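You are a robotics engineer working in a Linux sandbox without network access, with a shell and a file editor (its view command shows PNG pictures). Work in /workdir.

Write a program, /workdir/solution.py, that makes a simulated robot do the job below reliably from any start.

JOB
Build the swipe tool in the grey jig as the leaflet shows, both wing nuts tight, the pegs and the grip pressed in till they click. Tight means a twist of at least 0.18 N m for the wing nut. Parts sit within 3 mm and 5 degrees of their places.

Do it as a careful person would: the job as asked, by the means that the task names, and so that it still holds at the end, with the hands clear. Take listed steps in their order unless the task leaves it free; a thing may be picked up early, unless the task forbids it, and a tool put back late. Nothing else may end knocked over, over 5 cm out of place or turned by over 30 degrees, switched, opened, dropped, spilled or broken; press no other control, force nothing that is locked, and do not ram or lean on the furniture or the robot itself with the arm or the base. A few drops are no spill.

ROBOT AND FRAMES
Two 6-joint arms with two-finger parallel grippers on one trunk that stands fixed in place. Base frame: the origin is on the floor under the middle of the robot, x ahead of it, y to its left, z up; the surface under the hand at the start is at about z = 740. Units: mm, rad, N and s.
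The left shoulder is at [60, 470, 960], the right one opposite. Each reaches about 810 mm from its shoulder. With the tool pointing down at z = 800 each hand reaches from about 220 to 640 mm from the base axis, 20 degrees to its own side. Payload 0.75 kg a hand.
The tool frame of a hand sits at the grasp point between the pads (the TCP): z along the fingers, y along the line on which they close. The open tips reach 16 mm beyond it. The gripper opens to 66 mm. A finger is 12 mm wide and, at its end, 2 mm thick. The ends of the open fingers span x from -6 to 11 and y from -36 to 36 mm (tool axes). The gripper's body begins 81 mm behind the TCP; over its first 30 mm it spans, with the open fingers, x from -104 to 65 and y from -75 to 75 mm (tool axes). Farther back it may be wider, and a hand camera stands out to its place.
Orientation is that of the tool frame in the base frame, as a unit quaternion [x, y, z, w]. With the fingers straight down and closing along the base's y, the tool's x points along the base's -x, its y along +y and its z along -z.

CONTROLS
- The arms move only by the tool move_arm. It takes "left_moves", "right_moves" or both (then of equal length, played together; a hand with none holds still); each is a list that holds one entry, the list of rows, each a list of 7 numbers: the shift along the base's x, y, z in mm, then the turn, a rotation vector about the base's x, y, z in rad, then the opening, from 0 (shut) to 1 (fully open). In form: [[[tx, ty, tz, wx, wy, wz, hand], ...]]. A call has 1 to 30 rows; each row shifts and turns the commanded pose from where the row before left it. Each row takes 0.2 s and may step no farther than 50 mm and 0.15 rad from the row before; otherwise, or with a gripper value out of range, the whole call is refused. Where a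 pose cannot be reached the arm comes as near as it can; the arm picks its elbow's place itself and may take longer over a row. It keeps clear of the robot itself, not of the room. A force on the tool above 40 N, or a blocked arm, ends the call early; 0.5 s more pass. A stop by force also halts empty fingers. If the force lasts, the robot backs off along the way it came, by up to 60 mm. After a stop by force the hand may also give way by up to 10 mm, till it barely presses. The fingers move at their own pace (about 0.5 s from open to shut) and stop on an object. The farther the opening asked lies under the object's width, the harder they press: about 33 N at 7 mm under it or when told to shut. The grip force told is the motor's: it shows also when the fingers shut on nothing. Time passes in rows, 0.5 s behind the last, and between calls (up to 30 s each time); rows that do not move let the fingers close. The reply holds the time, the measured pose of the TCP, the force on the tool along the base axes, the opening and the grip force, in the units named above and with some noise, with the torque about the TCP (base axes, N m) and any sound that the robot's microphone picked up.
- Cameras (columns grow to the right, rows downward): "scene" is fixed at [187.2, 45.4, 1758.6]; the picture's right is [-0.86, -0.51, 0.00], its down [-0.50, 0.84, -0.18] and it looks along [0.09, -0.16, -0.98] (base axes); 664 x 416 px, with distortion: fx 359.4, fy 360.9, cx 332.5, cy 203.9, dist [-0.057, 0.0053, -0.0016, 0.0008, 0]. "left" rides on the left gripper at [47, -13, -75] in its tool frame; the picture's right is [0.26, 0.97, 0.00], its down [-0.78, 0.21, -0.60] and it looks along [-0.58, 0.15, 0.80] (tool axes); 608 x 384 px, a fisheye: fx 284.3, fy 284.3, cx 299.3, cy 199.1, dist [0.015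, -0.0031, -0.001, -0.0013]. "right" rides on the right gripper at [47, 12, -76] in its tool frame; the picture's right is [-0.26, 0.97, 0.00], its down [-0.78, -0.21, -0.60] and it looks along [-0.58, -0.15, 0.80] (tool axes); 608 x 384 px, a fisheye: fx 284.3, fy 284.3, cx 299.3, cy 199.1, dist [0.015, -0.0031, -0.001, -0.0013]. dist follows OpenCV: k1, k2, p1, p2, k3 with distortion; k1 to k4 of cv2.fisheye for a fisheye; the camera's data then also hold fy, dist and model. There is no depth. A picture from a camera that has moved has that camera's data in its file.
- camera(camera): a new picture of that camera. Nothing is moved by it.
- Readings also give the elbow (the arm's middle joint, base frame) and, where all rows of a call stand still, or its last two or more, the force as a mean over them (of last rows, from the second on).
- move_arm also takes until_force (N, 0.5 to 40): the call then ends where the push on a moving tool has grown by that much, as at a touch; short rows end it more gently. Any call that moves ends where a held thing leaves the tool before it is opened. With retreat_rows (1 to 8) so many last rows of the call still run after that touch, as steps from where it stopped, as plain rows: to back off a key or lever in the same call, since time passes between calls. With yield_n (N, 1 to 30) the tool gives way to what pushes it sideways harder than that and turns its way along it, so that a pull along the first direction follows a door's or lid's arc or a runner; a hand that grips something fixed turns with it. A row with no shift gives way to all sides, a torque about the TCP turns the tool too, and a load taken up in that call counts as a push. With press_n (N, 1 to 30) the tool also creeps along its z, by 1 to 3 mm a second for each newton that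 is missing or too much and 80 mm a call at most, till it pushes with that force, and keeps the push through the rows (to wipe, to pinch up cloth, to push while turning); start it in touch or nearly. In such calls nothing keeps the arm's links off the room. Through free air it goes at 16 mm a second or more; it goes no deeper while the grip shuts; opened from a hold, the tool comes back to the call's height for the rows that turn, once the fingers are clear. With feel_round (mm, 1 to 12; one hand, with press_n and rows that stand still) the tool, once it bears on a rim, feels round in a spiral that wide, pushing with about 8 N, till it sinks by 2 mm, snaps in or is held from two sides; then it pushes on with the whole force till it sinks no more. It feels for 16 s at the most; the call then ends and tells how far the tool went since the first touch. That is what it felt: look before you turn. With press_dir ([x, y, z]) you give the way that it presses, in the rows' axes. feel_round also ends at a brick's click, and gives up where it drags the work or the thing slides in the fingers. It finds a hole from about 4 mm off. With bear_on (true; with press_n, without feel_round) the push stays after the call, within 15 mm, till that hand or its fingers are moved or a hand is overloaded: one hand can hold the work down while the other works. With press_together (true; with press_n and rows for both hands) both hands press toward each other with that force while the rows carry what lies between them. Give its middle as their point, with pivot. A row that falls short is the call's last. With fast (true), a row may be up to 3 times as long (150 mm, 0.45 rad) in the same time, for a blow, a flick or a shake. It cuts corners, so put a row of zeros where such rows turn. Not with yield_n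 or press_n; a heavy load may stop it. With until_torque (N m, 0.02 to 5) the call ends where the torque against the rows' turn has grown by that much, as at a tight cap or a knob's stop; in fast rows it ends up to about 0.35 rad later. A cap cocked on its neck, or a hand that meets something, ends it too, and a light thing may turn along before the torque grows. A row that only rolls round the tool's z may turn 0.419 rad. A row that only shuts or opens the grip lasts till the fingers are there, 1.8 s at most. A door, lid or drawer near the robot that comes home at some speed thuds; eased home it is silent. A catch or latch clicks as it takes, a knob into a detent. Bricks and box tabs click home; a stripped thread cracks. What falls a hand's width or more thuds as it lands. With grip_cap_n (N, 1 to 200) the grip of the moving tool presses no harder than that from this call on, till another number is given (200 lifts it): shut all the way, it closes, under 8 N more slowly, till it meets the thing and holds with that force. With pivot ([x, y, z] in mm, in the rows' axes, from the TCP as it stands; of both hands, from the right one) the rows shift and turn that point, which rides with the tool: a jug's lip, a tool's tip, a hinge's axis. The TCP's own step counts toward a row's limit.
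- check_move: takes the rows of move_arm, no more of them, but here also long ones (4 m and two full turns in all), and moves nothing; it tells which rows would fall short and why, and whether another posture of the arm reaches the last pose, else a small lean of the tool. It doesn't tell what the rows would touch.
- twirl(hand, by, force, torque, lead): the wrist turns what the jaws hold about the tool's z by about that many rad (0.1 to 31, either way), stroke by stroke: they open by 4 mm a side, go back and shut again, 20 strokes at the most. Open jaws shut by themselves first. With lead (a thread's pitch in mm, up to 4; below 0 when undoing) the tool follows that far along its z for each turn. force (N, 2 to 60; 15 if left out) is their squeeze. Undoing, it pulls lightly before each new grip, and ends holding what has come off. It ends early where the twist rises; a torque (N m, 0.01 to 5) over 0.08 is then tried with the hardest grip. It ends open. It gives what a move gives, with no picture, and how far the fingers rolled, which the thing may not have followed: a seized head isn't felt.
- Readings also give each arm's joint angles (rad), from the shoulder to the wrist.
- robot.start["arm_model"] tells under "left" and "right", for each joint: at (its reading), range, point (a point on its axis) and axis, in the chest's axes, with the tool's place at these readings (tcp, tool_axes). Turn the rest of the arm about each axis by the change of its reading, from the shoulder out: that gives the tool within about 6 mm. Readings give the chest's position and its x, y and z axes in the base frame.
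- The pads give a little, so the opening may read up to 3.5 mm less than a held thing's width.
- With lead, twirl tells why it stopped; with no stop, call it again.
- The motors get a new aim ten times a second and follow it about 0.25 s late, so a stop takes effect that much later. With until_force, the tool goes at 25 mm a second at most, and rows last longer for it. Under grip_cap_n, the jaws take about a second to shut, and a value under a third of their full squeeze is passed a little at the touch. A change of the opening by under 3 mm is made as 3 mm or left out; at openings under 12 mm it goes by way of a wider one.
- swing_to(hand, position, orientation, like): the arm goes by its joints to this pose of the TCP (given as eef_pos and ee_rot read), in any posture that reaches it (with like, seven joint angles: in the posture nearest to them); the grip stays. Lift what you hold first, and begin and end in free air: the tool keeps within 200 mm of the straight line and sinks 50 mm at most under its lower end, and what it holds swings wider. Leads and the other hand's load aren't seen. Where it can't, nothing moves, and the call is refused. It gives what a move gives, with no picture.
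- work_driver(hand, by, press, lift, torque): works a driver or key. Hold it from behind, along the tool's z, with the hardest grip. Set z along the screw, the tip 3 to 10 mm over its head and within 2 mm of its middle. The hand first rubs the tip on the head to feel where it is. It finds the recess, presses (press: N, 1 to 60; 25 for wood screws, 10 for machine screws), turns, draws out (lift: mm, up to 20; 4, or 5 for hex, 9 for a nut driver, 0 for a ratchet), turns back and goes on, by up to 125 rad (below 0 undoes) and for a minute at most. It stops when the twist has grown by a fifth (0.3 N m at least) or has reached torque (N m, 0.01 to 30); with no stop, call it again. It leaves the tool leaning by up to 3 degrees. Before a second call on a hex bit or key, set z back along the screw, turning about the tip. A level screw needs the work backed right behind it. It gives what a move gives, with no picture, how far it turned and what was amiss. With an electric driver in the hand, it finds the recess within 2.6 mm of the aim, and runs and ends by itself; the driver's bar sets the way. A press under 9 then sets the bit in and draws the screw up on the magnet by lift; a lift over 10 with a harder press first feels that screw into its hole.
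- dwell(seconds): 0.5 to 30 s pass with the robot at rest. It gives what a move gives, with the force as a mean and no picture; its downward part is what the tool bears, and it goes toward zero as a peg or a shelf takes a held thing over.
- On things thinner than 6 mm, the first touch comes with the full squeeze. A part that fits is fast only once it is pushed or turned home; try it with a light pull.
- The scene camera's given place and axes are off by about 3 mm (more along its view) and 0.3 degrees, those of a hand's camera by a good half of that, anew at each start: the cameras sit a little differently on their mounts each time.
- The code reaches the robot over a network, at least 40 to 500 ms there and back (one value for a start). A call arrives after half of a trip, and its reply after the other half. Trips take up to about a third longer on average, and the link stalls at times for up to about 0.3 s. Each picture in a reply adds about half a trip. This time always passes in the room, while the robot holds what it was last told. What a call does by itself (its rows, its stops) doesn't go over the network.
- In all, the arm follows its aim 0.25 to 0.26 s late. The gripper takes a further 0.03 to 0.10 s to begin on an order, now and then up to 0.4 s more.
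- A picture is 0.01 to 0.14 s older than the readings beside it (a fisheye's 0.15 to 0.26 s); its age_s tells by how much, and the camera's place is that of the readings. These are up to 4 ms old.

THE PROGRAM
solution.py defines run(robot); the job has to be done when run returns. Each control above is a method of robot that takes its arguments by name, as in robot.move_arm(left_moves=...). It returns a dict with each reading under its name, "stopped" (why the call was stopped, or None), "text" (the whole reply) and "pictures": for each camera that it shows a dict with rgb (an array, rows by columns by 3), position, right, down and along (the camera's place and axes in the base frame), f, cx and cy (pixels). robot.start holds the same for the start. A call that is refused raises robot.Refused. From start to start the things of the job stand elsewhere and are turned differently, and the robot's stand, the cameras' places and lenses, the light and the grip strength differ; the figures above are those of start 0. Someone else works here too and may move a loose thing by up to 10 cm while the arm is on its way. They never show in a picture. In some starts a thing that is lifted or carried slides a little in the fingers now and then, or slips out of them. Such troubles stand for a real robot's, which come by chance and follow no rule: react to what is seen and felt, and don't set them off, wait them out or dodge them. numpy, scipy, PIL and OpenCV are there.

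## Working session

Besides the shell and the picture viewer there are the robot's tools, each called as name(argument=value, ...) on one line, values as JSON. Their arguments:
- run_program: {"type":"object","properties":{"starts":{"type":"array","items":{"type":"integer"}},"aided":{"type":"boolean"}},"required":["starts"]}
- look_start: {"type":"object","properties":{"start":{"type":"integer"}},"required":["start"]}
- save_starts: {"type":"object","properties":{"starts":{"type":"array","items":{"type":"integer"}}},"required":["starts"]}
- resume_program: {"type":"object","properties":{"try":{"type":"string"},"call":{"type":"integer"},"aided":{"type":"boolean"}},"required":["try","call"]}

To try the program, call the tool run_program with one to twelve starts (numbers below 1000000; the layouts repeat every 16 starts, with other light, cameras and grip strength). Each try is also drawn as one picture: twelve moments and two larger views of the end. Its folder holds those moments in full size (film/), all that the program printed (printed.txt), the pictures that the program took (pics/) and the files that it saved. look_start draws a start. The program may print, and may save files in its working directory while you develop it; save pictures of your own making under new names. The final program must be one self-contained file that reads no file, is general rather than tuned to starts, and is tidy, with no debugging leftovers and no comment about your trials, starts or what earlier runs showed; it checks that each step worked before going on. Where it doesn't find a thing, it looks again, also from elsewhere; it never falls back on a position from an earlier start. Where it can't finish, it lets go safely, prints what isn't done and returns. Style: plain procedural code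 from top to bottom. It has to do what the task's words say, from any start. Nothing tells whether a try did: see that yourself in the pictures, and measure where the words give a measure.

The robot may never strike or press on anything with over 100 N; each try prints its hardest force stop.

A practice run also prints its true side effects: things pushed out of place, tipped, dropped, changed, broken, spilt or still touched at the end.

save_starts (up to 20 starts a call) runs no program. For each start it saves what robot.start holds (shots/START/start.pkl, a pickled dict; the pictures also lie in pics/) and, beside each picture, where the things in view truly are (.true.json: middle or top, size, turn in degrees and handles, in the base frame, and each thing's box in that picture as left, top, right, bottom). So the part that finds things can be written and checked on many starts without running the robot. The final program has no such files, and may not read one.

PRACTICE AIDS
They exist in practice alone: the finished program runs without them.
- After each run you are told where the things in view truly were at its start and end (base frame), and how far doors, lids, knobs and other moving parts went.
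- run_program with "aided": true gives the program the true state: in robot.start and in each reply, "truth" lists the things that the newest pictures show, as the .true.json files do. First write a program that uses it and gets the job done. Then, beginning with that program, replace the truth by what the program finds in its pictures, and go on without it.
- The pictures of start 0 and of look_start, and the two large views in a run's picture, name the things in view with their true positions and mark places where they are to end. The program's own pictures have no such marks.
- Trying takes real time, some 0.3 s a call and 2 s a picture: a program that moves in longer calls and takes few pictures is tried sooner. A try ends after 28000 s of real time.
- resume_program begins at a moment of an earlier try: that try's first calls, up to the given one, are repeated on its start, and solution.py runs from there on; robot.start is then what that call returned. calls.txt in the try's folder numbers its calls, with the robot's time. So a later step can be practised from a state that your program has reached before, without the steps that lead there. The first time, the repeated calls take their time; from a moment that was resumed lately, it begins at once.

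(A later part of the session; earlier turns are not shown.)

```bash
cd /workdir/dev; cat src/42_search.py src/45_find.py src/50_move.py src/55_survey.py
```

```text
# ---------------------------------------------------------------- searching for a shape's pose

def blur(image, sigma):
    return cv2.GaussianBlur(image, (0, 0), sigma)


def brightness(colours):
    return cv2.transform(colours, np.full((1, 3), 1 / 3))


def edge_field(colours, valid, floor=1e-6):
    """Directions of a picture's edges as vectors of twice their angle, alike for faint and strong edges."""
    colours = blur(colours, 0.7)
    level = blur(brightness(colours), 3)[..., None] + 30
    gx, gy = [cv2.Sobel(colours, -1, *way) / level for way in ((1, 0), (0, 1))]
    xx, yy, xy = [cv2.transform(product, np.ones((1, 3))) for product in (gx * gx, gy * gy, gx * gy)]
    power = xx + yy + 0.7 * blur(xx + yy, 2.5) + max(4 * np.median((xx + yy)[valid][::7]), floor)
    return np.dstack([valid * (xx - yy) / power, valid * 2 * xy / power])


def ridges(field, sigma):
    return blur(field, sigma) - blur(field, 2 * sigma + 2)


@lru_cache(24)
def view_ridges(view, sigma):
    return ridges(edge_field(np.float32(view.rgb), free_pixels(view)), sigma) * free_pixels(view)[..., None]


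def agreement(view, sigma, points, tangents):
    """How well edge samples (x, y, z first, in the camera's frame) agree with the edges in the view."""
    column, row = fisheye(view, *points)
    u, v = np.subtract(fisheye(view, *(points + 0.2 * tangents)), (column, row))
    a, b = np.moveaxis(cv2.remap(view_ridges(view, sigma), column, row, cv2.INTER_NEAREST), -1, 0)
    return (a * (v * v - u * u) - 2 * b * u * v) / (u * u + v * v + 1e-9)


def rough_merits(views, shape, broods, sigma, samples=40):
    """Agreement of the shape's outline at broods of like poses, heedless of what hides it."""
    total, counts = 0, 1
    for view in views:
        T = np.float32(inv(view.pose)[:3] @ broods)
        shown = outlining(shape.edges, -(T[:, 0, None, :, 3] @ T[:, 0, :, :3])[:, 0])
        count = shown.sum(1, keepdims=True)
        picks = count.cumsum()[:, None] - count * (np.arange(samples) + 0.5) / samples
        E = np.float32(shape.edges[shown.nonzero()[1][picks.astype(int)], :6]).swapaxes(1, 2)
        T = np.moveaxis(T, 2, 0)
        points, tangents = T[..., :3] @ E[:, :3] + T[..., 3:], T[..., :3] @ E[:, 3:]
        values = agreement(view, sigma, points.reshape(3, -1, samples), tangents.reshape(3, -1, samples))
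        total, counts = total + count * values.mean(1).reshape(broods.shape[:2]), counts + count
    return total / np.sqrt(counts)


def judge(views, shape, found):
    """Adds to a fit how well its visible edges agree with the views: their mean, and a merit."""
    values = [np.zeros(1)]
    for view in views:
        E, T = visible_edges(view, shape, found.pose), inv(view.pose) @ found.pose
        if len(E):
            points, tangents = np.float32([apply(T, E[:, :3]).T, T[:3, :3] @ E[:, 3:6].T])[..., None]
            values.append(agreement(view, 0.6, points, tangents).ravel())
    values = np.concatenate(values)
    found.match, found.merit = values.mean(), values.sum() / np.sqrt(len(values))
    return found


def search(views, shape, guesses, spread, count=12000, odds=lambda poses: 1):
    """Scatters poses round the guesses by the spread (columns of own-frame twists), breeds the best, and fits the
    winners. The odds weigh each pose by how likely it is beforehand."""
    def breed(poses, copies, scale):
        twists = world.dice.normal(size=(len(poses), copies, 6)) @ spread.T * scale
        return poses[:, None] @ small(twists * (np.arange(copies) > 0)[:, None])

    broods = breed(guesses, count // len(guesses), 1)
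    poses, merits = broods.reshape(-1, 4, 4), (rough_merits(views, shape, broods, 1.5) * odds(broods)).ravel()
    for kept, scale, sigma in ((100, 0.35, 1.5), (60, 0.3, 1.5), (40, 0.25, 1.5), (25, 0.2, 1), (18, 0.15, 1), (12, 0.1, 0.6)):
        broods = breed(poses[merits.argsort()[-kept:]], 30, scale)
        merits = rough_merits(views, shape, broods, sigma) * odds(broods)
        poses, merits = broods[np.arange(kept), merits.argmax(1)], merits.max(1)
    fits = [judge(views, shape, fit(views, shape, T, 0.04 * spread @ spread.T, 6)) for T in poses[merits.argsort()[-8:]]]
    for found in fits:
        found.merit, found.match = np.multiply((found.merit, found.match), odds(found.pose))
    return max(fits, key=lambda found: found.merit)
# ---------------------------------------------------------------- finding the jig

def grid(low, high, height, scale):
    x, y = np.meshgrid(np.arange(low[0], high[0], scale), np.arange(low[1], high[1], scale))
    return np.stack([x, y, 0 * x + height], -1)


def plan_view(view, points):
    """The view's colours at a grid of points, and where they are valid."""
    uv = np.float32(pixels(view, points))
    return sample(view.rgb, uv), cv2.remap(np.uint8(free_pixels(view)), uv, None, cv2.INTER_NEAREST) > 0


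@lru_cache(64)
def free_pixels(view):
    """Mask of the pixels that the hand's own fingers leave free."""
    mask = np.uint8(in_frame(view, np.dstack(np.indices(view.rgb.shape[:2])[::-1]), 0))
    for shape, T, _ in finger_covers(view):
        for solid in shape.solids:
            dense = np.vstack([solid + (np.roll(solid, k, 0) - solid) * s
                               for k in range(1, len(solid)) for s in (0, 0.25, 0.5)])
            cv2.fillConvexPoly(mask, cv2.convexHull(pixels(view, apply(T, dense)).round().astype(np.int32)), 0)
    return cv2.erode(mask, np.ones((7, 7), np.uint8)) > 0


def balanced(colours, valid):
    """Colours relative to the white of the table top."""
    some = colours[valid][::5]
    return colours / np.median(some[some.sum(1) >= np.percentile(some.sum(1), 70)], 0)


def stencil(solids, yaw, half, scale):
    image = np.zeros((2 * half + 1,) * 2, np.float32)
    for solid in solids:
        corners = (solid @ turn(Z, yaw).T)[:, :2] / scale + half
        cv2.fillConvexPoly(image, cv2.convexHull(corners.round().astype(np.int32)), 1)
    return image


def spot_jig(view):
    """Looks for the wooden T on its grey plate anywhere in a view, and calibrates on it."""
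    low, scale = np.array([150, -500]), 4
    colours, valid = plan_view(view, grid(low, (850, 500), TABLE + 18, scale))
    if valid.sum() < 500:
        return False
    r, g, b = np.moveaxis(balanced(colours, valid), -1, 0)
    warmth = (r - b) / (r + b + 0.05)
    wood = np.clip((warmth - 0.1) / 0.1, 0, 1) * valid
    grey = np.clip((0.8 - g) / 0.1, 0, 1) * np.clip((g - 0.2) / 0.1, 0, 1) * (valid - wood)
    guesses = []
    for yaw in range(0, 360, 6):
        paddle, plate = stencil(PADDLE.solids[:2], yaw, 52, scale), stencil(JIG.solids[:1], yaw, 52, scale)
        plate = (plate - paddle).clip(0)
        merit = cv2.filter2D((wood - grey).astype(np.float32), -1, paddle / paddle.sum() - plate / plate.sum(),
                             borderType=cv2.BORDER_CONSTANT)
        guesses.append((merit.max(), yaw, *(low + scale * np.array(cv2.minMaxLoc(merit)[3]))))
    view.covers = finger_covers(view)
    fits = [fit([view], PADDLE, pose(turn(Z, yaw), (x, y, TABLE - JIG_FOOT)), np.diag([12] * 3 + [0.08] * 3) ** 2, 20)
            for _, yaw, x, y in sorted(guesses)[-3:]]
    fits = [fit([view], PADDLE, found.pose, np.diag([2] * 3 + [0.02] * 3) ** 2, 20) for found in fits]
    found = max(fits, key=lambda found: found.count * found.share)
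    view.log.append((sorted(guesses)[-1], found.count, found.share))  # DBG
    if found.count < 90 or found.share < 0.75:
        return False
    if not world.jig_found:
        world.state[JIG_STATES] = *found.pose[:2, 3], TABLE - JIG_FOOT, np.radians(bearing(found.pose[:, 0]))
    used = absorb(view, PADDLE, found)
    world.jig_found |= used
    return used
# ---------------------------------------------------------------- getting about without collisions

TABLE_TOP = make_shape([box((-2000, 2000), (-2000, 2000), (TABLE - 500, TABLE))])
ROBOT_STAND = make_shape([box((-2000, 170), (-2000, 2000), (0, 870))])


def where(part):
    return tool(part.holder) @ part.in_hand if part.holder else part.pose


def middle(part):
    return apply(where(part), part.kind.middle)


def fixtures():
    jig = [(JIG, jig_pose()), (PLATE, jig_pose()), (PADDLE, paddle_pose())] if world.jig_found else []
    return jig + [(thing.shape, thing.pose) for thing in world.furniture]


def obstacles(but=None):
    parts = [(part.shape, part.pose) for part in world.parts if not part.holder and part is not but]
    return [(TABLE_TOP, np.eye(4)), (ROBOT_STAND, np.eye(4))] + fixtures() + parts


def distance(points, things):
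    """Distance of each point from the nearest box of the things, up to 40 mm."""
    flat = np.ascontiguousarray(points.reshape(-1, 3).T, np.float32)
    result = np.full(flat.shape[1], 40.0)
    for shape, T in things:
        local = np.float32(T[:3, :3].T) @ (flat - np.float32(T[:3, 3:]))
        for centre, half in np.float32(shape.boxes)[..., None]:
            beyond = abs(local - centre) - half
            near = np.flatnonzero(beyond.max(0) < 40)
            beyond = beyond[:, near]
            result[near] = np.minimum(result[near], np.linalg.norm(beyond.clip(0), axis=0) + beyond.max(0).clip(None, 0))
    return result.reshape(points.shape[:-1])


def clearance(tools, opening, things, load=np.zeros((0, 3))):
    """Room to spare round the hand, and the points of its load, at each of the tool poses."""
    points = np.vstack([FINGER_POINTS, FINGER_POINTS * (1, -1, 1), BODY_POINTS, load])
    side = np.r_[np.repeat([0.5, -0.5], len(FINGER_POINTS)), np.zeros(len(BODY_POINTS) + len(load))]
    need = 0.05 * (FINGERTIP[2] - points[:, 2]) * (np.arange(len(points)) < len(points) - len(load))
    points = points + (np.reshape(opening, (-1, 1)) * side)[..., None] * Y
    return (distance(points @ tools[:, :3, :3].swapaxes(1, 2) + tools[:, None, :3, 3], things) - need).min(1)


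def ease(arm, tools, opening, things):
    """How comfortably the arm takes each tool pose, and gets there from above; below zero it cannot."""
    result = 40 * np.minimum(reach(arm, tools), reach(arm, raised(tools, 30)) + 0.05)
    result[(result < 0) | (tools[:, 2, 2] > -0.48)] = -np.inf
    reached, opening = result > 0, np.broadcast_to(opening, result.shape)
    for chunk in np.array_split(np.flatnonzero(reached), 1 + reached.sum() // 1000) if reached.any() else ():
        result[chunk] = np.minimum(result[chunk], 2 * clearance(tools[chunk], opening[chunk], things))
    return result


def load_points(arm):
    return apply(arm.held.in_hand, arm.held.shape.edges[::4, :3]) if arm.held else np.zeros((0, 3))


def find_way(arm, T):
    """Joint angles that swing the arm to the tool pose T, raised and drawn in as far as is needed."""
    start, goal, things, best = true_angles(arm), angles_for(arm, T), obstacles(), (-10, None)
    for lift, pull in ((0, 0), (0.06, 0), (0.14, 0), (0.14, 0.3), (0.28, 0), (0.28, 0.4), (0.4, 0.8), (0.1, 0.8)):
        detour = np.array([0, -lift - 0.6 * pull, pull, 0, 0, 0])
        stops = [start, start + detour, goal + detour, goal] if lift else [start, goal]
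        path = np.vstack([sweep(a, b) for a, b in zip(stops, stops[1:])])
        room = clearance(np.array([tool_at(arm, a) for a in [start, *path]]), arm.width, things, load_points(arm))
        spare = room.min() - min(14, room[0] - 0.5, room[-1] - 0.5)
        if len(room) > 8:
            spare = min(spare, room[3:-3].min() - 14)
        if spare > best[0]:
            best = spare, path
        if spare >= 0:
            break
    return best[1]


def travel(arm, T, aside=False):
    """Brings the tool to T, with the other arm out of the way."""
    for other in world.arms:
        if other is not arm and not other.parked and not aside:
            park(other)
    path = find_way(arm, T)
    if path is None:
        raise Failed(f"the {arm.name} arm finds no free way")
    arm.bias, arm.landings, arm.parked = np.zeros(6), 0, aside
    drive(arm, path)


def gaze(arm, point, R, distance):
    """Tool pose of orientation R whose camera has the point in the free part of its picture."""
    lens = lens_in_hand(arm)
    return pose(R, point - R @ apply(lens, distance * unit(np.array([0, -0.3, 1]))))


def park(arm):
    travel(arm, pose(facing(0), (330, arm.side * 450, 980)), aside=True)


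def outward(arm, point):
    return bearing(point - arm.shoulder)
# ---------------------------------------------------------------- looking round

CALIBRATION_VIEWS = ((-40, 25, 0, 200), (-90, 10, 20, 180), (-150, -30, 0, 180), (150, -25, -10, 170),
                     (80, 10, -25, 170), (10, 45, 0, 160), (0, 0, 0, 150), (-20, 25, 25, 150))
BACKDROP = make_shape([box((0, 400), (-700, 700), (0, 330))])


def nearest_arm(point):
    return min(world.arms, key=lambda arm: np.linalg.norm(point[:3] - arm.shoulder))


def look_from(arm, tools):
    """Takes a picture from the first of the tool poses that is comfortable; None if there is none."""
    set_fingers(arm, FULL_OPEN)
    fine = ease(arm, np.array(tools), arm.width, obstacles() + [(TABLE_TOP, shift(0, 0, 28))]) > 2
    for T in np.array(tools)[fine][:2]:
        if find_way(arm, T) is not None:
            travel(arm, T)
            return look(arm)
    return None


def find_jig(arm):
    """Brings the jig into two pictures, without trusting the arm's readings yet."""
    places = [(430, 0), (430, 150 * arm.side), (560, 0), (430, -150 * arm.side), (330, 0), (560, 200 * arm.side)]
    sightings = 0
    for k, place in enumerate(places):
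        point = apply(jig_pose(), (-45, 0, 0)) if world.jig_found else np.r_[place, TABLE]
        view = look_from(arm, [gaze(arm, point, facing(outward(arm, point) + 25 * (k % 2), lean), 290 - 50 * sightings)
                               for lean in (15, 25, 35)])
        if view and spot_jig(view):
            sightings += 1
            world.furniture = [Record(shape=BACKDROP, pose=jig_pose() @ shift(60, 0, JIG_FOOT) @ spin(Y, 36))]
        if sightings == 2:
            arm.oriented = True
            return
    raise Failed(f"the {arm.name} camera does not find the jig with the paddle in it")


def calibrate_arm(arm):
    """Pictures of the jig from all sides show how the arm's readings are off."""
    find_jig(arm)
    for yaw, lean, roll, distance in CALIBRATION_VIEWS:
        point = apply(jig_pose(), (-45, 0, 0))
        T = gaze(arm, point, facing(outward(arm, point) + yaw, lean, roll), distance)
        inward = unit((arm.shoulder - point) * (1, 1, 0))
        world.views += filter(None, [look_from(arm, [shift(*inward * back) @ T for back in range(0, 130, 10)])])


def survey(centre, spacing, columns):
    """Pictures from above of a grid of points on the table, three deep and so many to each side."""
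    world.layers = {}
    for arm in world.arms[::-1]:
        for column in range(-columns, columns + 1):
            for row in (-1, 0, 1)[::1 if column % 2 else -1]:
                point = np.array([centre[0] + spacing * row, centre[1] + spacing * column * arm.side, TABLE])
                if nearest_arm(point) is arm and abs(point[1]) < 600:
                    tools = [gaze(arm, point, facing(outward(arm, point), lean), 140 + 0.65 * spacing)
                             for lean in range(-15, 40, 10)]
                    world.views += filter(None, [look_from(arm, tools)])


def close_ups(arm, point, distance=115, yaws=(0, -65, 65)):
    """Pictures of a point from several sides."""
    views = [look_from(arm, [gaze(arm, point, facing(outward(arm, point) + yaw * share, lean), distance + more)
                             for more in (0, 14, 35, 70) for share in (1, 0.6, 0.3) for lean in (10, 20, 0, 30, 40, -10)])
             for yaw in yaws]
    return [view for view in views if view]
```

```bash
cd /workdir/dev; cat src/60_grasp.py src/61_seats.py src/62_stock.py src/64_locate.py
```

```text
# ---------------------------------------------------------------- ways to hold each kind of part

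def grasp_at(point, heading, lean, depth=4.2):
    """Tool pose, in a part's frame, that has the point between the pads, so deep behind their tips."""
    R = facing(heading, lean)
    return pose(R, point - R @ (FINGERTIP - depth * Z))


def reaching(point, heading, lean, below):
    """Such a grasp whose lowest corner reaches so far below the point."""
    return grasp_at(point, heading, lean, (below - 5 * abs(np.sin(np.radians(lean)))) / np.cos(np.radians(lean)))


def make_grasps(rows):
    """Rows of tool pose, width between the pads, and cost."""
    poses, widths, costs = map(np.array, zip(*rows))
    return Record(poses=poses, widths=widths, costs=costs)


def strip_grasps(shape, heft):
    """By the long edges; off the middle the weight twists the grip, and on a flat top little edge is left."""
    (x, _, z), (half, _, _) = shape.boxes[0]
    return make_grasps((reaching((x, y, z), heading, lean, z + under), 2 * half + 1.8,
                        heft * abs(y) + (under < 0) * 8 / z + abs(lean) / 100)
                       for y in (0, -12, 12, -26, 26, -38, 38) for heading in (90, -90) for lean in range(-45, 56, 5)
                       for under in (4.5, -0.4))


def all_round(point, width):
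    """Grasps that close along one line, from every side round it."""
    return [(grasp_at(point, heading, lean), width, 0) for heading in (0, 180) for lean in range(-180, 180, 5)]


def make_kind(name, shape, stands_out, levels, rests, lies=(), twins=(np.eye(4),), grasps=None, force=200, tips=(0,),
              middle=None):
    """Stands_out: a measure that is high on it in pictures. Levels: heights at which its outline is sought.
    Rests: how it lies on a flat top, the handiest way first; tips: slants from which it falls back to that.
    Lies: how else it may be found. Twins: turns that leave it looking the same."""
    points = np.vstack(shape.solids)
    seen = shape.edges[:, :3]
    middle = (seen.min(0) + seen.max(0)) / 2 if middle is None else np.array(middle)
    levers = np.sqrt((np.cross((seen - middle)[:, None], np.eye(3)) ** 2).sum(2).mean(0))
    return Record(name=name, shape=shape, stands_out=stands_out, levels=levels, grasps=grasps, force=force, points=points,
                  middle=middle, levers=levers, long=np.ptp(seen, axis=0).max() > 60, along=np.eye(3)[levers.argmin()],
                  rests=rests, tips=tips,
                  lies=np.array([*rests, *lies]) @ shift(*-middle),
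                  twins=shift(*middle) @ np.array(twins) @ shift(*-middle))


def plain(kind, T):
    """The twin of a pose that is most like the kind's resting poses."""
    twins = T @ kind.twins
    return twins[np.argmax(2 * twins[:, 2, 2] - twins[:, 2, 0])]


def spins(step, axis=Z):
    return np.array([spin(axis, degrees) for degrees in range(0, 360, step)])


def tinted(hue, tolerance, reach, darkest=0.2, brightest=3):
    """A measure of how much of a colour lies round each point of a picture."""
    def measure(colours):
        level = colours.mean(-1)
        off = np.linalg.norm(colours / (3 * level[..., None] + 1e-6) - np.divide(hue, sum(hue)), axis=-1)
        return blur(np.float32(np.exp(-0.5 * (off / tolerance) ** 2) * (level > darkest) * (level < brightest)), reach)
    return measure


def relief(colours):
    """Brightness of small uncoloured spots against their surroundings."""
    light = (100 * np.log(colours.mean(-1).clip(0.08, 2)) + 180).clip(0, 255).astype(np.uint8)
    return (np.float32(light) - cv2.medianBlur(light, 25)).clip(-25, 25) * tinted((1, 1, 1), 0.06, 0.3)(colours)


def glinting(colours):
    return blur(abs(relief(colours)), 4.5)


def light_in_shade(colours):
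    return blur(relief(colours).clip(0), 3) * blur(-relief(colours).clip(None, 0), 6)


UPRIGHT, LYING = np.eye(4), spin(Y, 90)
LEAFLET_KIND = make_kind("leaflet", LEAFLET, tinted((1, 1, 1), 0.05, 10), [7], [spin(Y, 36)])
LEAFLET_KIND.lies = np.array([shift(0, 0, -7) @ spin(Y, 36)])
BLOCK_KIND = make_kind("parts block", BLOCK, tinted((1, 0.8, 0.55), 0.05, 25), [14], [UPRIGHT])
SHEET_KIND = make_kind("sheet", SHEET, tinted((1, 0.33, 0.6), 0.1, 8), [7, 21], [UPRIGHT], [], spins(180, X),
                       strip_grasps(SHEET, 0.08), 10)
RUBBER_KIND = make_kind("rubber strip", RUBBER, tinted((1, 1, 1), 0.06, 4, 0, 0.36), [7, 21], [UPRIGHT], [], spins(180, X),
                        strip_grasps(RUBBER, 0.05), 15)
BAR_KIND = make_kind("clamp bar", BAR, tinted((1, 1, 1), 0.07, 4, 0.36), [7, 28], [UPRIGHT], [], spins(180, X),
                     strip_grasps(BAR, 0.25))
NUT_KIND = make_kind("wing nut", NUT, glinting, [7, 14, 21, 28], [UPRIGHT, LYING], [spin(Y, 65), spin(Y, 115)], spins(180),
                     make_grasps(all_round((0, 0, 13), 32)), 20, (0, -20, 20, -34, 34))
PEG_KIND = make_kind("peg", PEG, light_in_shade, [7, 14, 21, 28], [LYING], [spin(Y, tip) for tip in (0, 70, 110, 180)], spins(2),
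                     make_grasps(all_round((0, 0, 14), 14)), middle=(0, 0, 11))
GRIP_KIND = make_kind("grip", GRIP, tinted((0.33, 1, 1), 0.09, 6, 0.15), [14, 28], [UPRIGHT],
                      [spin(X, tip) for tip in (-35, 35, -90, 90, 180)], spins(180), make_grasps(
    (reaching((x, 0, 7), heading, lean, below), 26, abs(x) / 10 + abs(lean) / 50 + (5 - below) / 3)
    for x in (0, -20, 20, -34, 34) for heading in (0, 180) for lean in range(-40, 51, 10) for below in (4, 1.5)))
# ---------------------------------------------------------------- the leaflet's steps

def make_seat(name, kind, place, entry, release, turns, joints=((0, 0, 0),), snaps=False):
    """Place: in the paddle's frame. Entry, release: heights at which the part first touches, and is let go.
    Turns: ways round that it may go in. Joints: points of the part that have to match the paddle."""
    return Record(name=name, kind=kind, place=shift(*place), entry=entry, release=release, joints=joints, snaps=snaps,
                  goals=shift(*place[:2], release) @ turns)


HOLES = ((0, -STUD, 0), (0, STUD, 0))
SEATS = [make_seat("sheet", SHEET_KIND, (0, 0, 0), STUD_TOP, 8, np.array([spin(Y, -tip) for tip in (0, 3, 6)]), (*HOLES, (30, 0, 0))),
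         make_seat("rubber strip", RUBBER_KIND, (0, 0, 2), STUD_TOP, 10, spins(180), HOLES),
         make_seat("clamp bar", BAR_KIND, (0, 0, 5), STUD_TOP, 13, spins(180), HOLES),
         make_seat("first wing nut", NUT_KIND, (0, -STUD, 11), STUD_TOP, 18, spins(10)),
         make_seat("second wing nut", NUT_KIND, (0, STUD, 11), STUD_TOP, 18, spins(10)),
         make_seat("first peg", PEG_KIND, (0, -PEG_HOLE, 0), 7.6, 2, spins(10), snaps=True),
         make_seat("second peg", PEG_KIND, (0, PEG_HOLE, 0), 7.6, 2, spins(10), snaps=True),
         make_seat("grip", GRIP_KIND, (np.mean(GRIP_HOLES), 0, 0), 8, 2, spins(180), ((-32, 0, 0), (32, 0, 0)), True)]


def joints(part, seat):
    return apply(inv(paddle_pose()) @ where(part), seat.joints)


def height(part, seat):
    return joints(part, seat)[:, 2].max()


def engaged(part, seat):
    """Whether the part is on its studs or in its holes, if not yet home."""
    off = np.linalg.norm((joints(part, seat)[:, None] - apply(seat.place, seat.joints))[..., :2], axis=-1)
    return off.min(1).max() < 3 and height(part, seat) < seat.release + 3.5 and where(part)[2, 2] > 0.9
# ---------------------------------------------------------------- finding the things on the table

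GROUND, SCALE = np.array([(-260, -520), (330, 520)]), 1.25


def overhead(level):
    """The survey's views merged as seen from above, so high over the table: edge field and colours."""
    if level in world.layers:
        return world.layers[level]
    points = grid(*(jig_pose()[:2, 3] + GROUND), TABLE + level, SCALE)
    total, weights = np.zeros(points.shape[:2] + (5,), np.float32), np.full(points.shape[:2] + (1,), 1e-4, np.float32)
    for view in world.views:
        eye = view.pose[:3, 3]
        near = np.ix_(abs(points[:, 0, 1] - eye[1]) < 260, abs(points[0, :, 0] - eye[0]) < 260)
        colours, valid = plan_view(view, points[near])
        for thing in world.furniture:
            if thing.shape is LEAFLET:
                valid[valid] = ~hidden(points[near][valid], eye, LEAFLET, thing.pose, 0)
        if valid.sum() > 500:
            weight = np.float32(valid * unit(eye - points[near])[..., 2] ** 6)[..., None]
            total[near] += weight * np.dstack([edge_field(colours, valid, 0.01), balanced(colours, valid)])
            weights[near] += weight
    world.layers[level] = Record(points=points, field=total[..., :2] / (weights + 0.02), colours=total[..., 2:] / weights)
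    return world.layers[level]


def outline_stencil(kind, T):
    """Edge field of the kind as seen from above, for correlating."""
    E = kind.shape.edges[outlining(kind.shape.edges, apply(inv(T), 1e4 * Z))]
    cells, (u, v, _) = apply(T, E[:, :3])[:, :2] / SCALE, (E[:, 3:6] @ T[:3, :3].T).T
    half = int(abs(cells).max()) + 1
    stencil = np.zeros((2 * half + 1, 2 * half + 1, 2), np.float32)
    np.add.at(stencil, tuple((cells[:, ::-1].round().astype(int) + half).T), np.c_[v * v - u * u, -2 * u * v])
    return stencil / len(E)


def likely_places(kind, count):
    """Where the merged views look most like the kind: poses of its middle, and their scores."""
    step = np.degrees((4 if kind.long else 2) / kind.levers.max())
    headings = np.arange(-25, 25, step) if kind is LEAFLET_KIND else np.arange(0, 180 if kind.long else 360, step)
    best, merit = np.zeros(overhead(7).field.shape), 0
    for level in kind.levels:
        layer = overhead(level)
        weight = np.float32(kind.stands_out(layer.colours) * allowed(kind, layer.points))
        field = cv2.split(ridges(layer.field, 1.5 if kind.long else 0.7))
        for T in kind.lies[:len(kind.rests)]:
            for heading in headings:
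                stencil = cv2.split(outline_stencil(kind, spin(Z, heading) @ T))
                score = weight * sum(cv2.filter2D(a, -1, b) for a, b in zip(field, stencil))
                best[score > merit], merit = (level, heading), np.maximum(merit, score)
    if not kind.long:
        merit -= np.maximum(*[cv2.morphologyEx(merit, cv2.MORPH_OPEN, np.ones(size)) for size in ((1, 45), (45, 1))])
    places = []
    for _ in range(count):
        cell = np.unravel_index(merit.argmax(), merit.shape)
        places.append((shift(*layer.points[cell][:2], TABLE + best[cell][0]) @ spin(Z, best[cell][1]), merit[cell]))
        merit[np.linalg.norm(layer.points - layer.points[cell], axis=-1) < 16] = -1
    return places


def allowed(kind, points):
    """Where the middle of such a thing can be: the leaflet behind the jig, the block beside it, a part on something."""
    if kind is LEAFLET_KIND:
        return apply(inv(jig_pose()), points)[..., 0] > 40
    if kind.grasps is None:
        return distance(points * (1, 1, 0) + TABLE * Z, fixtures()) > 30
    room = distance(points, obstacles())
    return room > -3 if kind.long else (room > 2) & (room < 12)


def best_views(point, count):
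    """The survey's nearest and steepest views of a point."""
    def shows(view):
        uv = pixels(view, point)
        return in_frame(view, uv, 25) and free_pixels(view)[int(uv[1]), int(uv[0])]

    views = sorted(world.views, key=lambda view: np.linalg.norm((view.pose[:3, 3] - point) * (1, 1, 0.6)))
    views = list(filter(shows, views))[:count]
    for view in views:
        view.covers = covers(view)
    return views


def spread_of(kind, reach, turning):
    return np.diag(np.r_[reach, reach, reach, np.minimum(turning, reach / kind.levers)])


def resting(kind, point):
    """Odds for poses of a small part near the point: it rests on something, but neither in it nor on the leaflet."""
    things = [(shape, T) for shape, T in obstacles() if shape is not kind.shape and distance(point, [(shape, T)]) < 40]
    leaflet = [(shape, T) for shape, T in things if shape is LEAFLET]
    points = kind.shape.edges[::len(kind.shape.edges) // 40, :3]

    def odds(poses):
        placed = points @ poses[..., :3, :3].swapaxes(-1, -2) + poses[..., None, :3, 3]
        room = np.maximum(distance(placed, things), -10 * (points[:, 2] > -0.5)).min(-1)  # a pin may be in a hole
        misfit = (abs(room - 0.4) - 1.8).clip(0)
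        return np.exp(-(misfit / 3) ** 2) * (distance(placed.mean(-2), leaflet) > 12)
    return odds if kind.grasps and not kind.long else lambda poses: 1


def seek(kind, place, views, count=12000):
    """Best fit of the kind, however it lies, with its middle near the place."""
    turns, spread = spins(15), spread_of(kind, 3.5, 0.17)
    if kind is LEAFLET_KIND:
        turns, spread = np.array([shift(0, y, 0) for y in range(-200, 201, 10)]), spread * (1, 2, 1, 0.3, 0.3, 1)
    elif kind.long:
        slides = range(-21, 22, 7) if kind.grasps else [0]
        turns = np.vstack([spins(180) @ shift(*kind.along * slide) for slide in slides])
    return search(views, kind.shape, (place @ turns[:, None] @ kind.lies).reshape(-1, 4, 4), spread, count,
                  resting(kind, place[:3, 3]))


def find(kind):
    """What may be things of the kind in the survey's views, the likeliest first."""
    leads = []
    for place, score in likely_places(kind, 4 if kind.long else 14):
        views = best_views(place[:3, 3], 8 if kind.long else 4)
        if views:
            found = seek(kind, place, views, 6000)
            leads.append(Record(kind=kind, shape=kind.shape, pose=plain(kind, found.pose), merit=found.merit,
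                                rank=found.merit * max(score, 0) ** 0.4, holder=None, seat=None, fast=False))
    return sorted(leads, key=lambda lead: -(lead.merit if kind.long else lead.rank))
def pinpoint(kind, guess, views):
    """Best fit of the kind at the guess, or lying any other way close by; a belief over 1 means that it is there."""
    best = search(views, kind.shape, guess[None], spread_of(kind, 1.5, 0.1), 2000, resting(kind, guess[:3, 3]))
    for _ in range(2):
        place = shift(*apply(best.pose, kind.middle)) @ spin(Z, bearing(best.pose[:, 0]))
        best = max(best, seek(kind, place, views), key=lambda found: found.merit)
    best.belief = min(best.match / 0.12, best.merit / np.sqrt(1.2 * len(views)), (best.share / 0.57) ** 2)
    return best


def locate(part, arm=None):
    """Takes close-ups of where the part is thought to be, more of them in doubt; tells whether it is there."""
    kind, part.seen_by = part.kind, arm or nearest_arm(middle(part))
    views, best = [], Record(pose=part.pose)
    for yaws in ((0, -65, 65), (125, 30, -125)):
        views += close_ups(part.seen_by, apply(best.pose, kind.middle), 150 if kind.long else 115, yaws)
        if not views:
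            return False
        best = pinpoint(kind, best.pose, views)
        report_locate(part, best, views)  # DBG
        if not 0.75 < best.belief < 1.4:
            break
    if best.belief > 1:
        part.pose = plain(kind, best.pose)
    return best.belief > 1


def gather(kind):
    """Adds what is missing of a kind to the stock, where the survey shows it and close-ups bear it out."""
    def is_new(lead):
        return all(np.linalg.norm(middle(lead) - middle(part)) > 12 for part in world.parts)

    missing, found = sum(seat.kind is kind for seat in SEATS) - sum(part.kind is kind for part in world.parts), []
    for lead in find(kind)[:2 + 2 * missing]:
        if len(found) < missing and is_new(lead) and locate(lead) and is_new(lead):
            found.append(lead)
            world.parts.append(lead)
    return found


def take_stock():
    """Surveys the table and finds the leaflet, the block, the parts, and the rest that the strips lie on."""
    survey(apply(jig_pose(), (-30, 0, 0)), 140, 3)
    world.furniture = [lead for lead in find(LEAFLET_KIND)[:1] if lead.merit > 3.5] or world.furniture
    world.layers = {}
    world.furniture += [lead for lead in find(BLOCK_KIND)[:1] if lead.merit > 6.5]
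    strips = [part for kind in (SHEET_KIND, RUBBER_KIND, BAR_KIND) for part in gather(kind) if part.pose[2, 3] > TABLE + 15]
    if strips:
        centre = np.mean([middle(part) for part in strips], 0)
        T = shift(*centre[:2], TABLE) @ spin(Z, bearing(strips[0].pose[:, 1]))
        found = fit(best_views(centre, 8), REST, T, doubt(T, 5, 0.3, 0.2, 1))
        world.furniture.append(Record(shape=REST, pose=found.pose, holder=None))
    for kind in (GRIP_KIND, NUT_KIND, PEG_KIND):
        gather(kind)


def hunt(kind, last_seen=None):
    """Looks for a missing part with new pictures: round where it was last seen, then all over the table."""
    everywhere = apply(jig_pose(), (-30, 0, 0)) + world.dice.uniform(-40, 40, 3)
    for area in [(last_seen, 85, 1), (everywhere, 120, 4)][last_seen is None:]:
        world.views = []
        survey(*area)
        for part in gather(kind):
            return part
    raise Failed(f"a {kind.name} is nowhere to be seen")


def confirm(part):
    """The part, located anew wherever it has got to."""
    if locate(part):
        return part
    world.parts.remove(part)
    return hunt(part.kind, middle(part))
```

```bash
cd /workdir/dev; cat src/65_plan.py src/70_carry.py src/75_insert.py
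```

```text
# ---------------------------------------------------------------- planning a part's way to its seat

def hold_costs(arm, part, places, grasps, room, graze=0.0):
    """Cost of holding the part at each place by each grasp, with the fingers opened by so much room."""
    tools = places[:, None] @ grasps.poses
    openings = np.tile(np.minimum(grasps.widths + room, FULL_OPEN), len(places))
    comfort = ease(arm, tools.reshape(-1, 4, 4), openings, obstacles(part)).reshape(tools.shape[:2])
    cost = 3 / (1 + comfort.clip(0)) - 2 * comfort.clip(None, 0) + 3 * abs(tools[..., 2, 1])
    cost += 4 * (1 + tools[..., 2, 2]) ** 2
    for T in world.misses:
        cost += 4 * np.exp(-(((tools - T) * (2, 2, 2, 0.07)) ** 2).sum((2, 3)))
    return np.where(comfort > -graze, cost, np.inf)


def either_hand(part, *question):
    return np.array([hold_costs(arm, part, *question) for arm in world.arms])


def best_few(grasps, costs, count):
    """The grasps of least cost for either hand, and those costs."""
    few = costs.min((0, 1)).argsort()[:np.clip((costs.min((0, 1)) < 100).sum(), 1, count)]
    return Record(poses=grasps.poses[few], widths=grasps.widths[few]), costs[..., few]


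def grounded(kind, T):
    """An attitude as a pose that has the kind's middle over the origin, and its lowest point at zero."""
    return shift(*-apply(T, kind.middle)[:2], -apply(T, kind.points)[:, 2].min()) @ T


def staging_spots(part, attitude):
    """Free spots to lay the part down between two grasps: on the jig, or on the table round it."""
    spots = [(x, y, PLATE_TOP) for x in (-70, -100) for y in (-62, 62)] + [(x, y, JIG_FOOT) for x in (-120, -40) for y in (-170, 170)]
    if np.ptp(part.kind.points[:, 1]) > 100:
        spots.append((-90, 0, 0))
    spots = jig_pose() @ np.array([shift(*spot) @ spin(Z, yaw) for spot in spots for yaw in range(0, 360, 15)])
    places = spots @ grounded(part.kind, attitude)
    points = part.kind.shape.edges[::4, :3] @ places[:, :3, :3].swapaxes(1, 2) + places[:, None, :3, 3]
    room = distance(points + 6 * Z, obstacles(part)).min(1)
    return spots[room >= min(5, room.max())]


def staging_places(part, attitude):
    return staging_spots(part, attitude) @ grounded(part.kind, attitude)


def loose_grasps(part):
    """Grasps from any side and at any depth, which leave it to the part to settle between the pads."""
    points, middle, axes = apply(part.pose, part.kind.points), apply(part.pose, part.kind.middle), part.pose[:3, :3].T
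    low, top, rows = points[:, 2].min(), points[:, 2].max(), []
    for skew in range(0, 360, 10):
        heading = bearing(axes[abs(axes[:, 2]).argmin()]) + skew
        along, across = turn(Z, heading).T[:2]
        width, length = 2 * abs((points - middle) @ across).max(), np.ptp(points @ along)
        rows += [(inv(part.pose) @ reaching(middle + side * along, heading, lean, middle[2] - level), width,
                  2 + abs(wrap(skew, 90)) / 15 + abs(lean) / 30 + abs(side) / 5 + max(level + 6 - (low + top) / 2, 0) / 2
                  + 100 * (width > 60))
                 for lean in range(-40, 51, 10) for side in length * np.array([0, -0.2, 0.2, -0.4, 0.4])
                 for level in np.arange(low + 0.8, max(top - 7, low + 1), 3.5) if width < 60 or skew == 0]
    return make_grasps(rows)


def slants(places):
    """Cost of each place's slant, against the most upright one."""
    slant = np.linalg.norm(places[:, 2, :2], axis=1, keepdims=True)
    return 40 * (slant - slant.min())


def best_place(arm, places):
    """The place that suits the way in which the arm's part now sits in the fingers."""
    grasp = make_grasps([(inv(arm.held.in_hand), arm.width, 0)])
    costs = hold_costs(arm, arm.held, places, grasp, 6, 2) + slants(places)
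    if costs.min() == np.inf:
        raise Failed(f"the {arm.held.kind.name} sits badly in the fingers")
    return places[costs.argmin()]


def cheapest(costs, places, grasps, **marks):
    """The move of least cost from a table by arm, place and grasp."""
    a, place, g = np.unravel_index(costs.argmin(), costs.shape)
    return Record(cost=costs.min(), arm=world.arms[a], place=places[place], grasp=grasps.poses[g], width=grasps.widths[g], **marks)


def plan(part, goals):
    """Next move: straight to a goal if one grasp serves for it, else to a place from where one does."""
    kind = part.kind
    start = either_hand(part, part.pose[None], kind.grasps, 10, 1) + kind.grasps.costs
    if kind is NUT_KIND and part.pose[2, 2] < 0.8:
        start += np.inf  # a lying nut rolls between the pads, so it is stood up first
    finish = either_hand(part, goals, kind.grasps, 6) + slants(goals)
    moves = [cheapest(start + finish, goals, kind.grasps, final=True, loose=False)]
    if moves[0].cost > 5:
        loose = loose_grasps(part)
        takes = [(*best_few(kind.grasps, start, 300), False),
                 (*best_few(loose, either_hand(part, part.pose[None], loose, 6, 4) + loose.costs, 80), True)]
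        last, finish = best_few(kind.grasps, finish.min(1, keepdims=True) + kind.grasps.costs, 30)
        for attitude, tips, toll in ((kind.rests[0], kind.tips, 2.5), (part.pose, [0], 7)):
            spots = staging_spots(part, attitude)
            onward = (either_hand(part, spots @ grounded(kind, attitude), last, 10, 1) + finish).min((0, 2)).clip(0, 15)
            for tip in tips:
                places = spots @ grounded(kind, spin(Y, tip) @ attitude)
                moves += [cheapest(start + either_hand(part, places, grasps, 10, 2) + onward[:, None] + abs(tip) / 25 + toll,
                                   places, grasps, final=False, loose=is_loose) for grasps, start, is_loose in takes]
    move = min(moves, key=lambda move: move.cost)
    if move.cost > 100:
        raise Failed(f"no hand can take the {kind.name} where it lies")
    return move
# ---------------------------------------------------------------- picking up and putting down

HOVER = 16.0


def doubt(T, across, up, tilt, yaw):
    """Own-frame covariance of a pose from its spreads in the base frame (mm, degrees)."""
    back = np.kron(np.eye(2), T[:3, :3].T)
    return back @ np.diag(np.r_[across, across, up, np.radians([tilt, tilt, yaw])] ** 2) @ back.T


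def way_out(T):
    """Upwards within the plane of the pads."""
    return unit(Z - T[2, 1] * T[:3, 1])


def back_out(arm, height=35):
    T = tool(arm)
    drive(arm, line(arm, T, shift(*way_out(T) * height) @ T, 12), learn=False)


def see_in_hand(arm):
    """Fits the held part in the hand's own picture: as it was grasped, unless it has clearly slid."""
    part, view = arm.held, look(arm)
    guess, about_pads = view.tool @ part.grasped, adjoint(inv(part.grasped) @ shift(*PAD))
    spread, wobble = about_pads * (0.7, 0.5, 0.7, 0.015, 0.04, 0.015), 0.15 if part.kind is NUT_KIND else 0.015
    found = judge([view], part.shape, fit([view], part.shape, guess, spread @ spread.T))
    swing = 0.1 if part.kind.long else 0.2
    slid = search([view], part.shape, guess[None], about_pads * (2.5, 0.4, 2.5, wobble, swing, wobble), 6000)
    report_hand(part, view, found, slid)  # DBG
    if slid.merit > 1.2 * found.merit + 0.25:
        found, part.grasped = slid, inv(view.tool) @ slid.pose
    part.in_hand = inv(view.tool) @ found.pose


def grasp(part, move):
    """Closes the fingers on the part, after a last look at it from just above."""
    arm, up = move.arm, way_out(part.pose @ move.grasp)
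    world.misses.append(part.pose @ move.grasp)
    set_fingers(arm, move.width + (7 if move.loose else 11))
    travel(arm, shift(*up * (HOVER + 14)) @ part.pose @ move.grasp)
    land(arm, shift(*up * HOVER) @ part.pose @ move.grasp, tolerance=2, tries=2)
    view = look(arm)
    found = judge([view], part.shape, fit([view], part.shape, part.pose, doubt(part.pose, 0.8, 0.5, 1, 1.5)))
    report_hover(part, view, found)  # DBG
    if found.match < 0.04:
        raise Failed(f"the {part.kind.name} is not where it was")
    part.pose = found.pose
    T = part.pose @ move.grasp
    land(arm, shift(*up * HOVER) @ T, tolerance=0.8, tries=4)
    afloat = np.clip(distance(apply(part.pose, part.kind.points), obstacles(part)).min(), 0, 2)
    sink(arm, (tool(arm) - T)[:3, 3] @ up + 1.5 + afloat * (not part.kind.long), 8, up)
    print('   at grasp', gap(tool(arm), T) * [1, 1, 1, 57, 57, 57])  # DBG
    width = set_fingers(arm, 0, part.kind.force, rows=7)
    print('   width', width, 'of', round(move.width, 1))  # DBG
    if width < 1 or not move.loose and not -4.5 < width - move.width < 2:
        raise Failed(f"the fingers have not got the {part.kind.name} properly")
    world.misses.pop()
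    part.grasped, part.holder, arm.held = inv(tool(arm)) @ part.pose, arm, part
    part.grasped[1, 3] = inv(move.grasp)[1, 3]
    part.in_hand = part.grasped


def take(part, goals):
    """Picks the part up for its next move towards the goals."""
    move = plan(part, goals)
    if move.arm is not part.seen_by and locate(part, move.arm):
        move = plan(part, goals)
    report_plan(part, move)  # DBG
    grasp(part, move)
    back_out(move.arm)
    if not move.loose:
        see_in_hand(move.arm)
    return move


def let_go(arm):
    part = arm.held
    if part:
        part.pose, part.holder, arm.held = plain(part.kind, where(part)), None, None
    set_fingers(arm, arm.width + 11)
    back_out(arm)


def put_down(arm, place):
    part = arm.held
    T = place @ inv(part.in_hand)
    travel(arm, raised(T, 30))
    land(arm, raised(T, 10), tolerance=1.5, tries=3)
    sink(arm, (where(part) - place)[2, 3])
    print('   put', gap(where(part), place) * [1, 1, 1, 57, 57, 57])  # DBG
    let_go(arm)


def recover():
    """After a mishap: lays down what is still held, and gets the hands open and up."""
    for arm in world.arms:
        part = arm.held
        send(arm, [arm.command] * 4)
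        if part and arm.width > 1 and not any(seat.kind is part.kind and engaged(part, seat) for seat in SEATS):
            try:
                back_out(arm)
                put_down(arm, best_place(arm, staging_places(part, where(part))))
            except Failed:
                let_go(arm)
        elif not arm.parked:
            let_go(arm)
# ---------------------------------------------------------------- getting a part into its seat

NUDGES = ((0, 0), (0, 0), (0.9, 0), (-0.9, 0), (0, 0.8), (0, -0.8), (1.8, 0), (-1.8, 0))


def push(arm, seat):
    """Presses the held part straight down, ever harder, unless it stands on a rim; then takes the load off."""
    part, base, fix, heard = arm.held, arm.command, np.zeros(3), ""
    start, pads = where(part)[:3, 3], apply(tool(arm), PAD)
    give = jacobian(arm, pads)[2] / JOINT_STIFFNESS
    for force in range(4, 41, 4):
        heard += send(arm, [nominal_pose(arm, nominal_angles(arm, shift(*fix) @ base) - force * give)] * 2)
        moved, load = where(part)[:3, 3] - start, np.linalg.norm(world.reply[arm.name + "_wrist_force"])
        fix = np.r_[fix[:2] - 0.5 * moved[:2], moved[2]]
        report_push(arm, seat, force, heard)  # DBG
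        if force >= 16 and height(part, seat) > seat.entry - 1 or force >= 28 and "snap" in heard or load > 33:
            break
    central = np.linalg.norm((pads - start)[:2]) < 8
    part.fast = central and height(part, seat) < 1.5
    send(arm, [shift(*fix) @ base] * 2)


def line_up(arm, seat, nudge):
    """Brings the held part to just above its seat; the nudge counts along and across the camera's view."""
    def over(room):
        return paddle_pose() @ raised(goal, seat.entry + room - seat.release) @ inv(part.in_hand)

    part, goal = arm.held, inv(paddle_pose()) @ best_place(arm, paddle_pose() @ seat.goals)
    travel(arm, over(20))
    see_in_hand(arm)
    tip = apply(part.in_hand, (0, 0, -seat.entry * seat.snaps))
    land(arm, over(6), tip, 1, tries=3)
    see_in_hand(arm)
    sight = bearing((where(part) - tool(arm) @ lens_in_hand(arm))[:3, 3])
    error = land(arm, shift(*turn(Z, sight) @ (*nudge, 0)) @ over(2.5), tip, 0.4, tries=20)
    report_over(arm, seat, nudge, error)  # DBG


def insert(arm, seat):
    """Lowers the held part onto its studs or presses it into its holes, and lets go."""
    part = arm.held
    for nudge in NUDGES:
        line_up(arm, seat, nudge)
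        free = feel_down(arm, height(part, seat) - seat.entry + (1 if seat.snaps else 5))
        if seat.snaps and height(part, seat) < seat.entry + 1.2:
            push(arm, seat)
        see_in_hand(arm)
        report_over(arm, seat, 'down', 0)  # DBG
        if (free or seat.snaps) and height(part, seat) < seat.entry - 3:
            if not seat.snaps:
                sink(arm, max(height(part, seat) - seat.release, 0) + 1)
            report_over(arm, seat, 'release', 0)  # DBG
            return let_go(arm)
        back_out(arm, 20)
    raise Failed(f"the {seat.name} does not go in")
```

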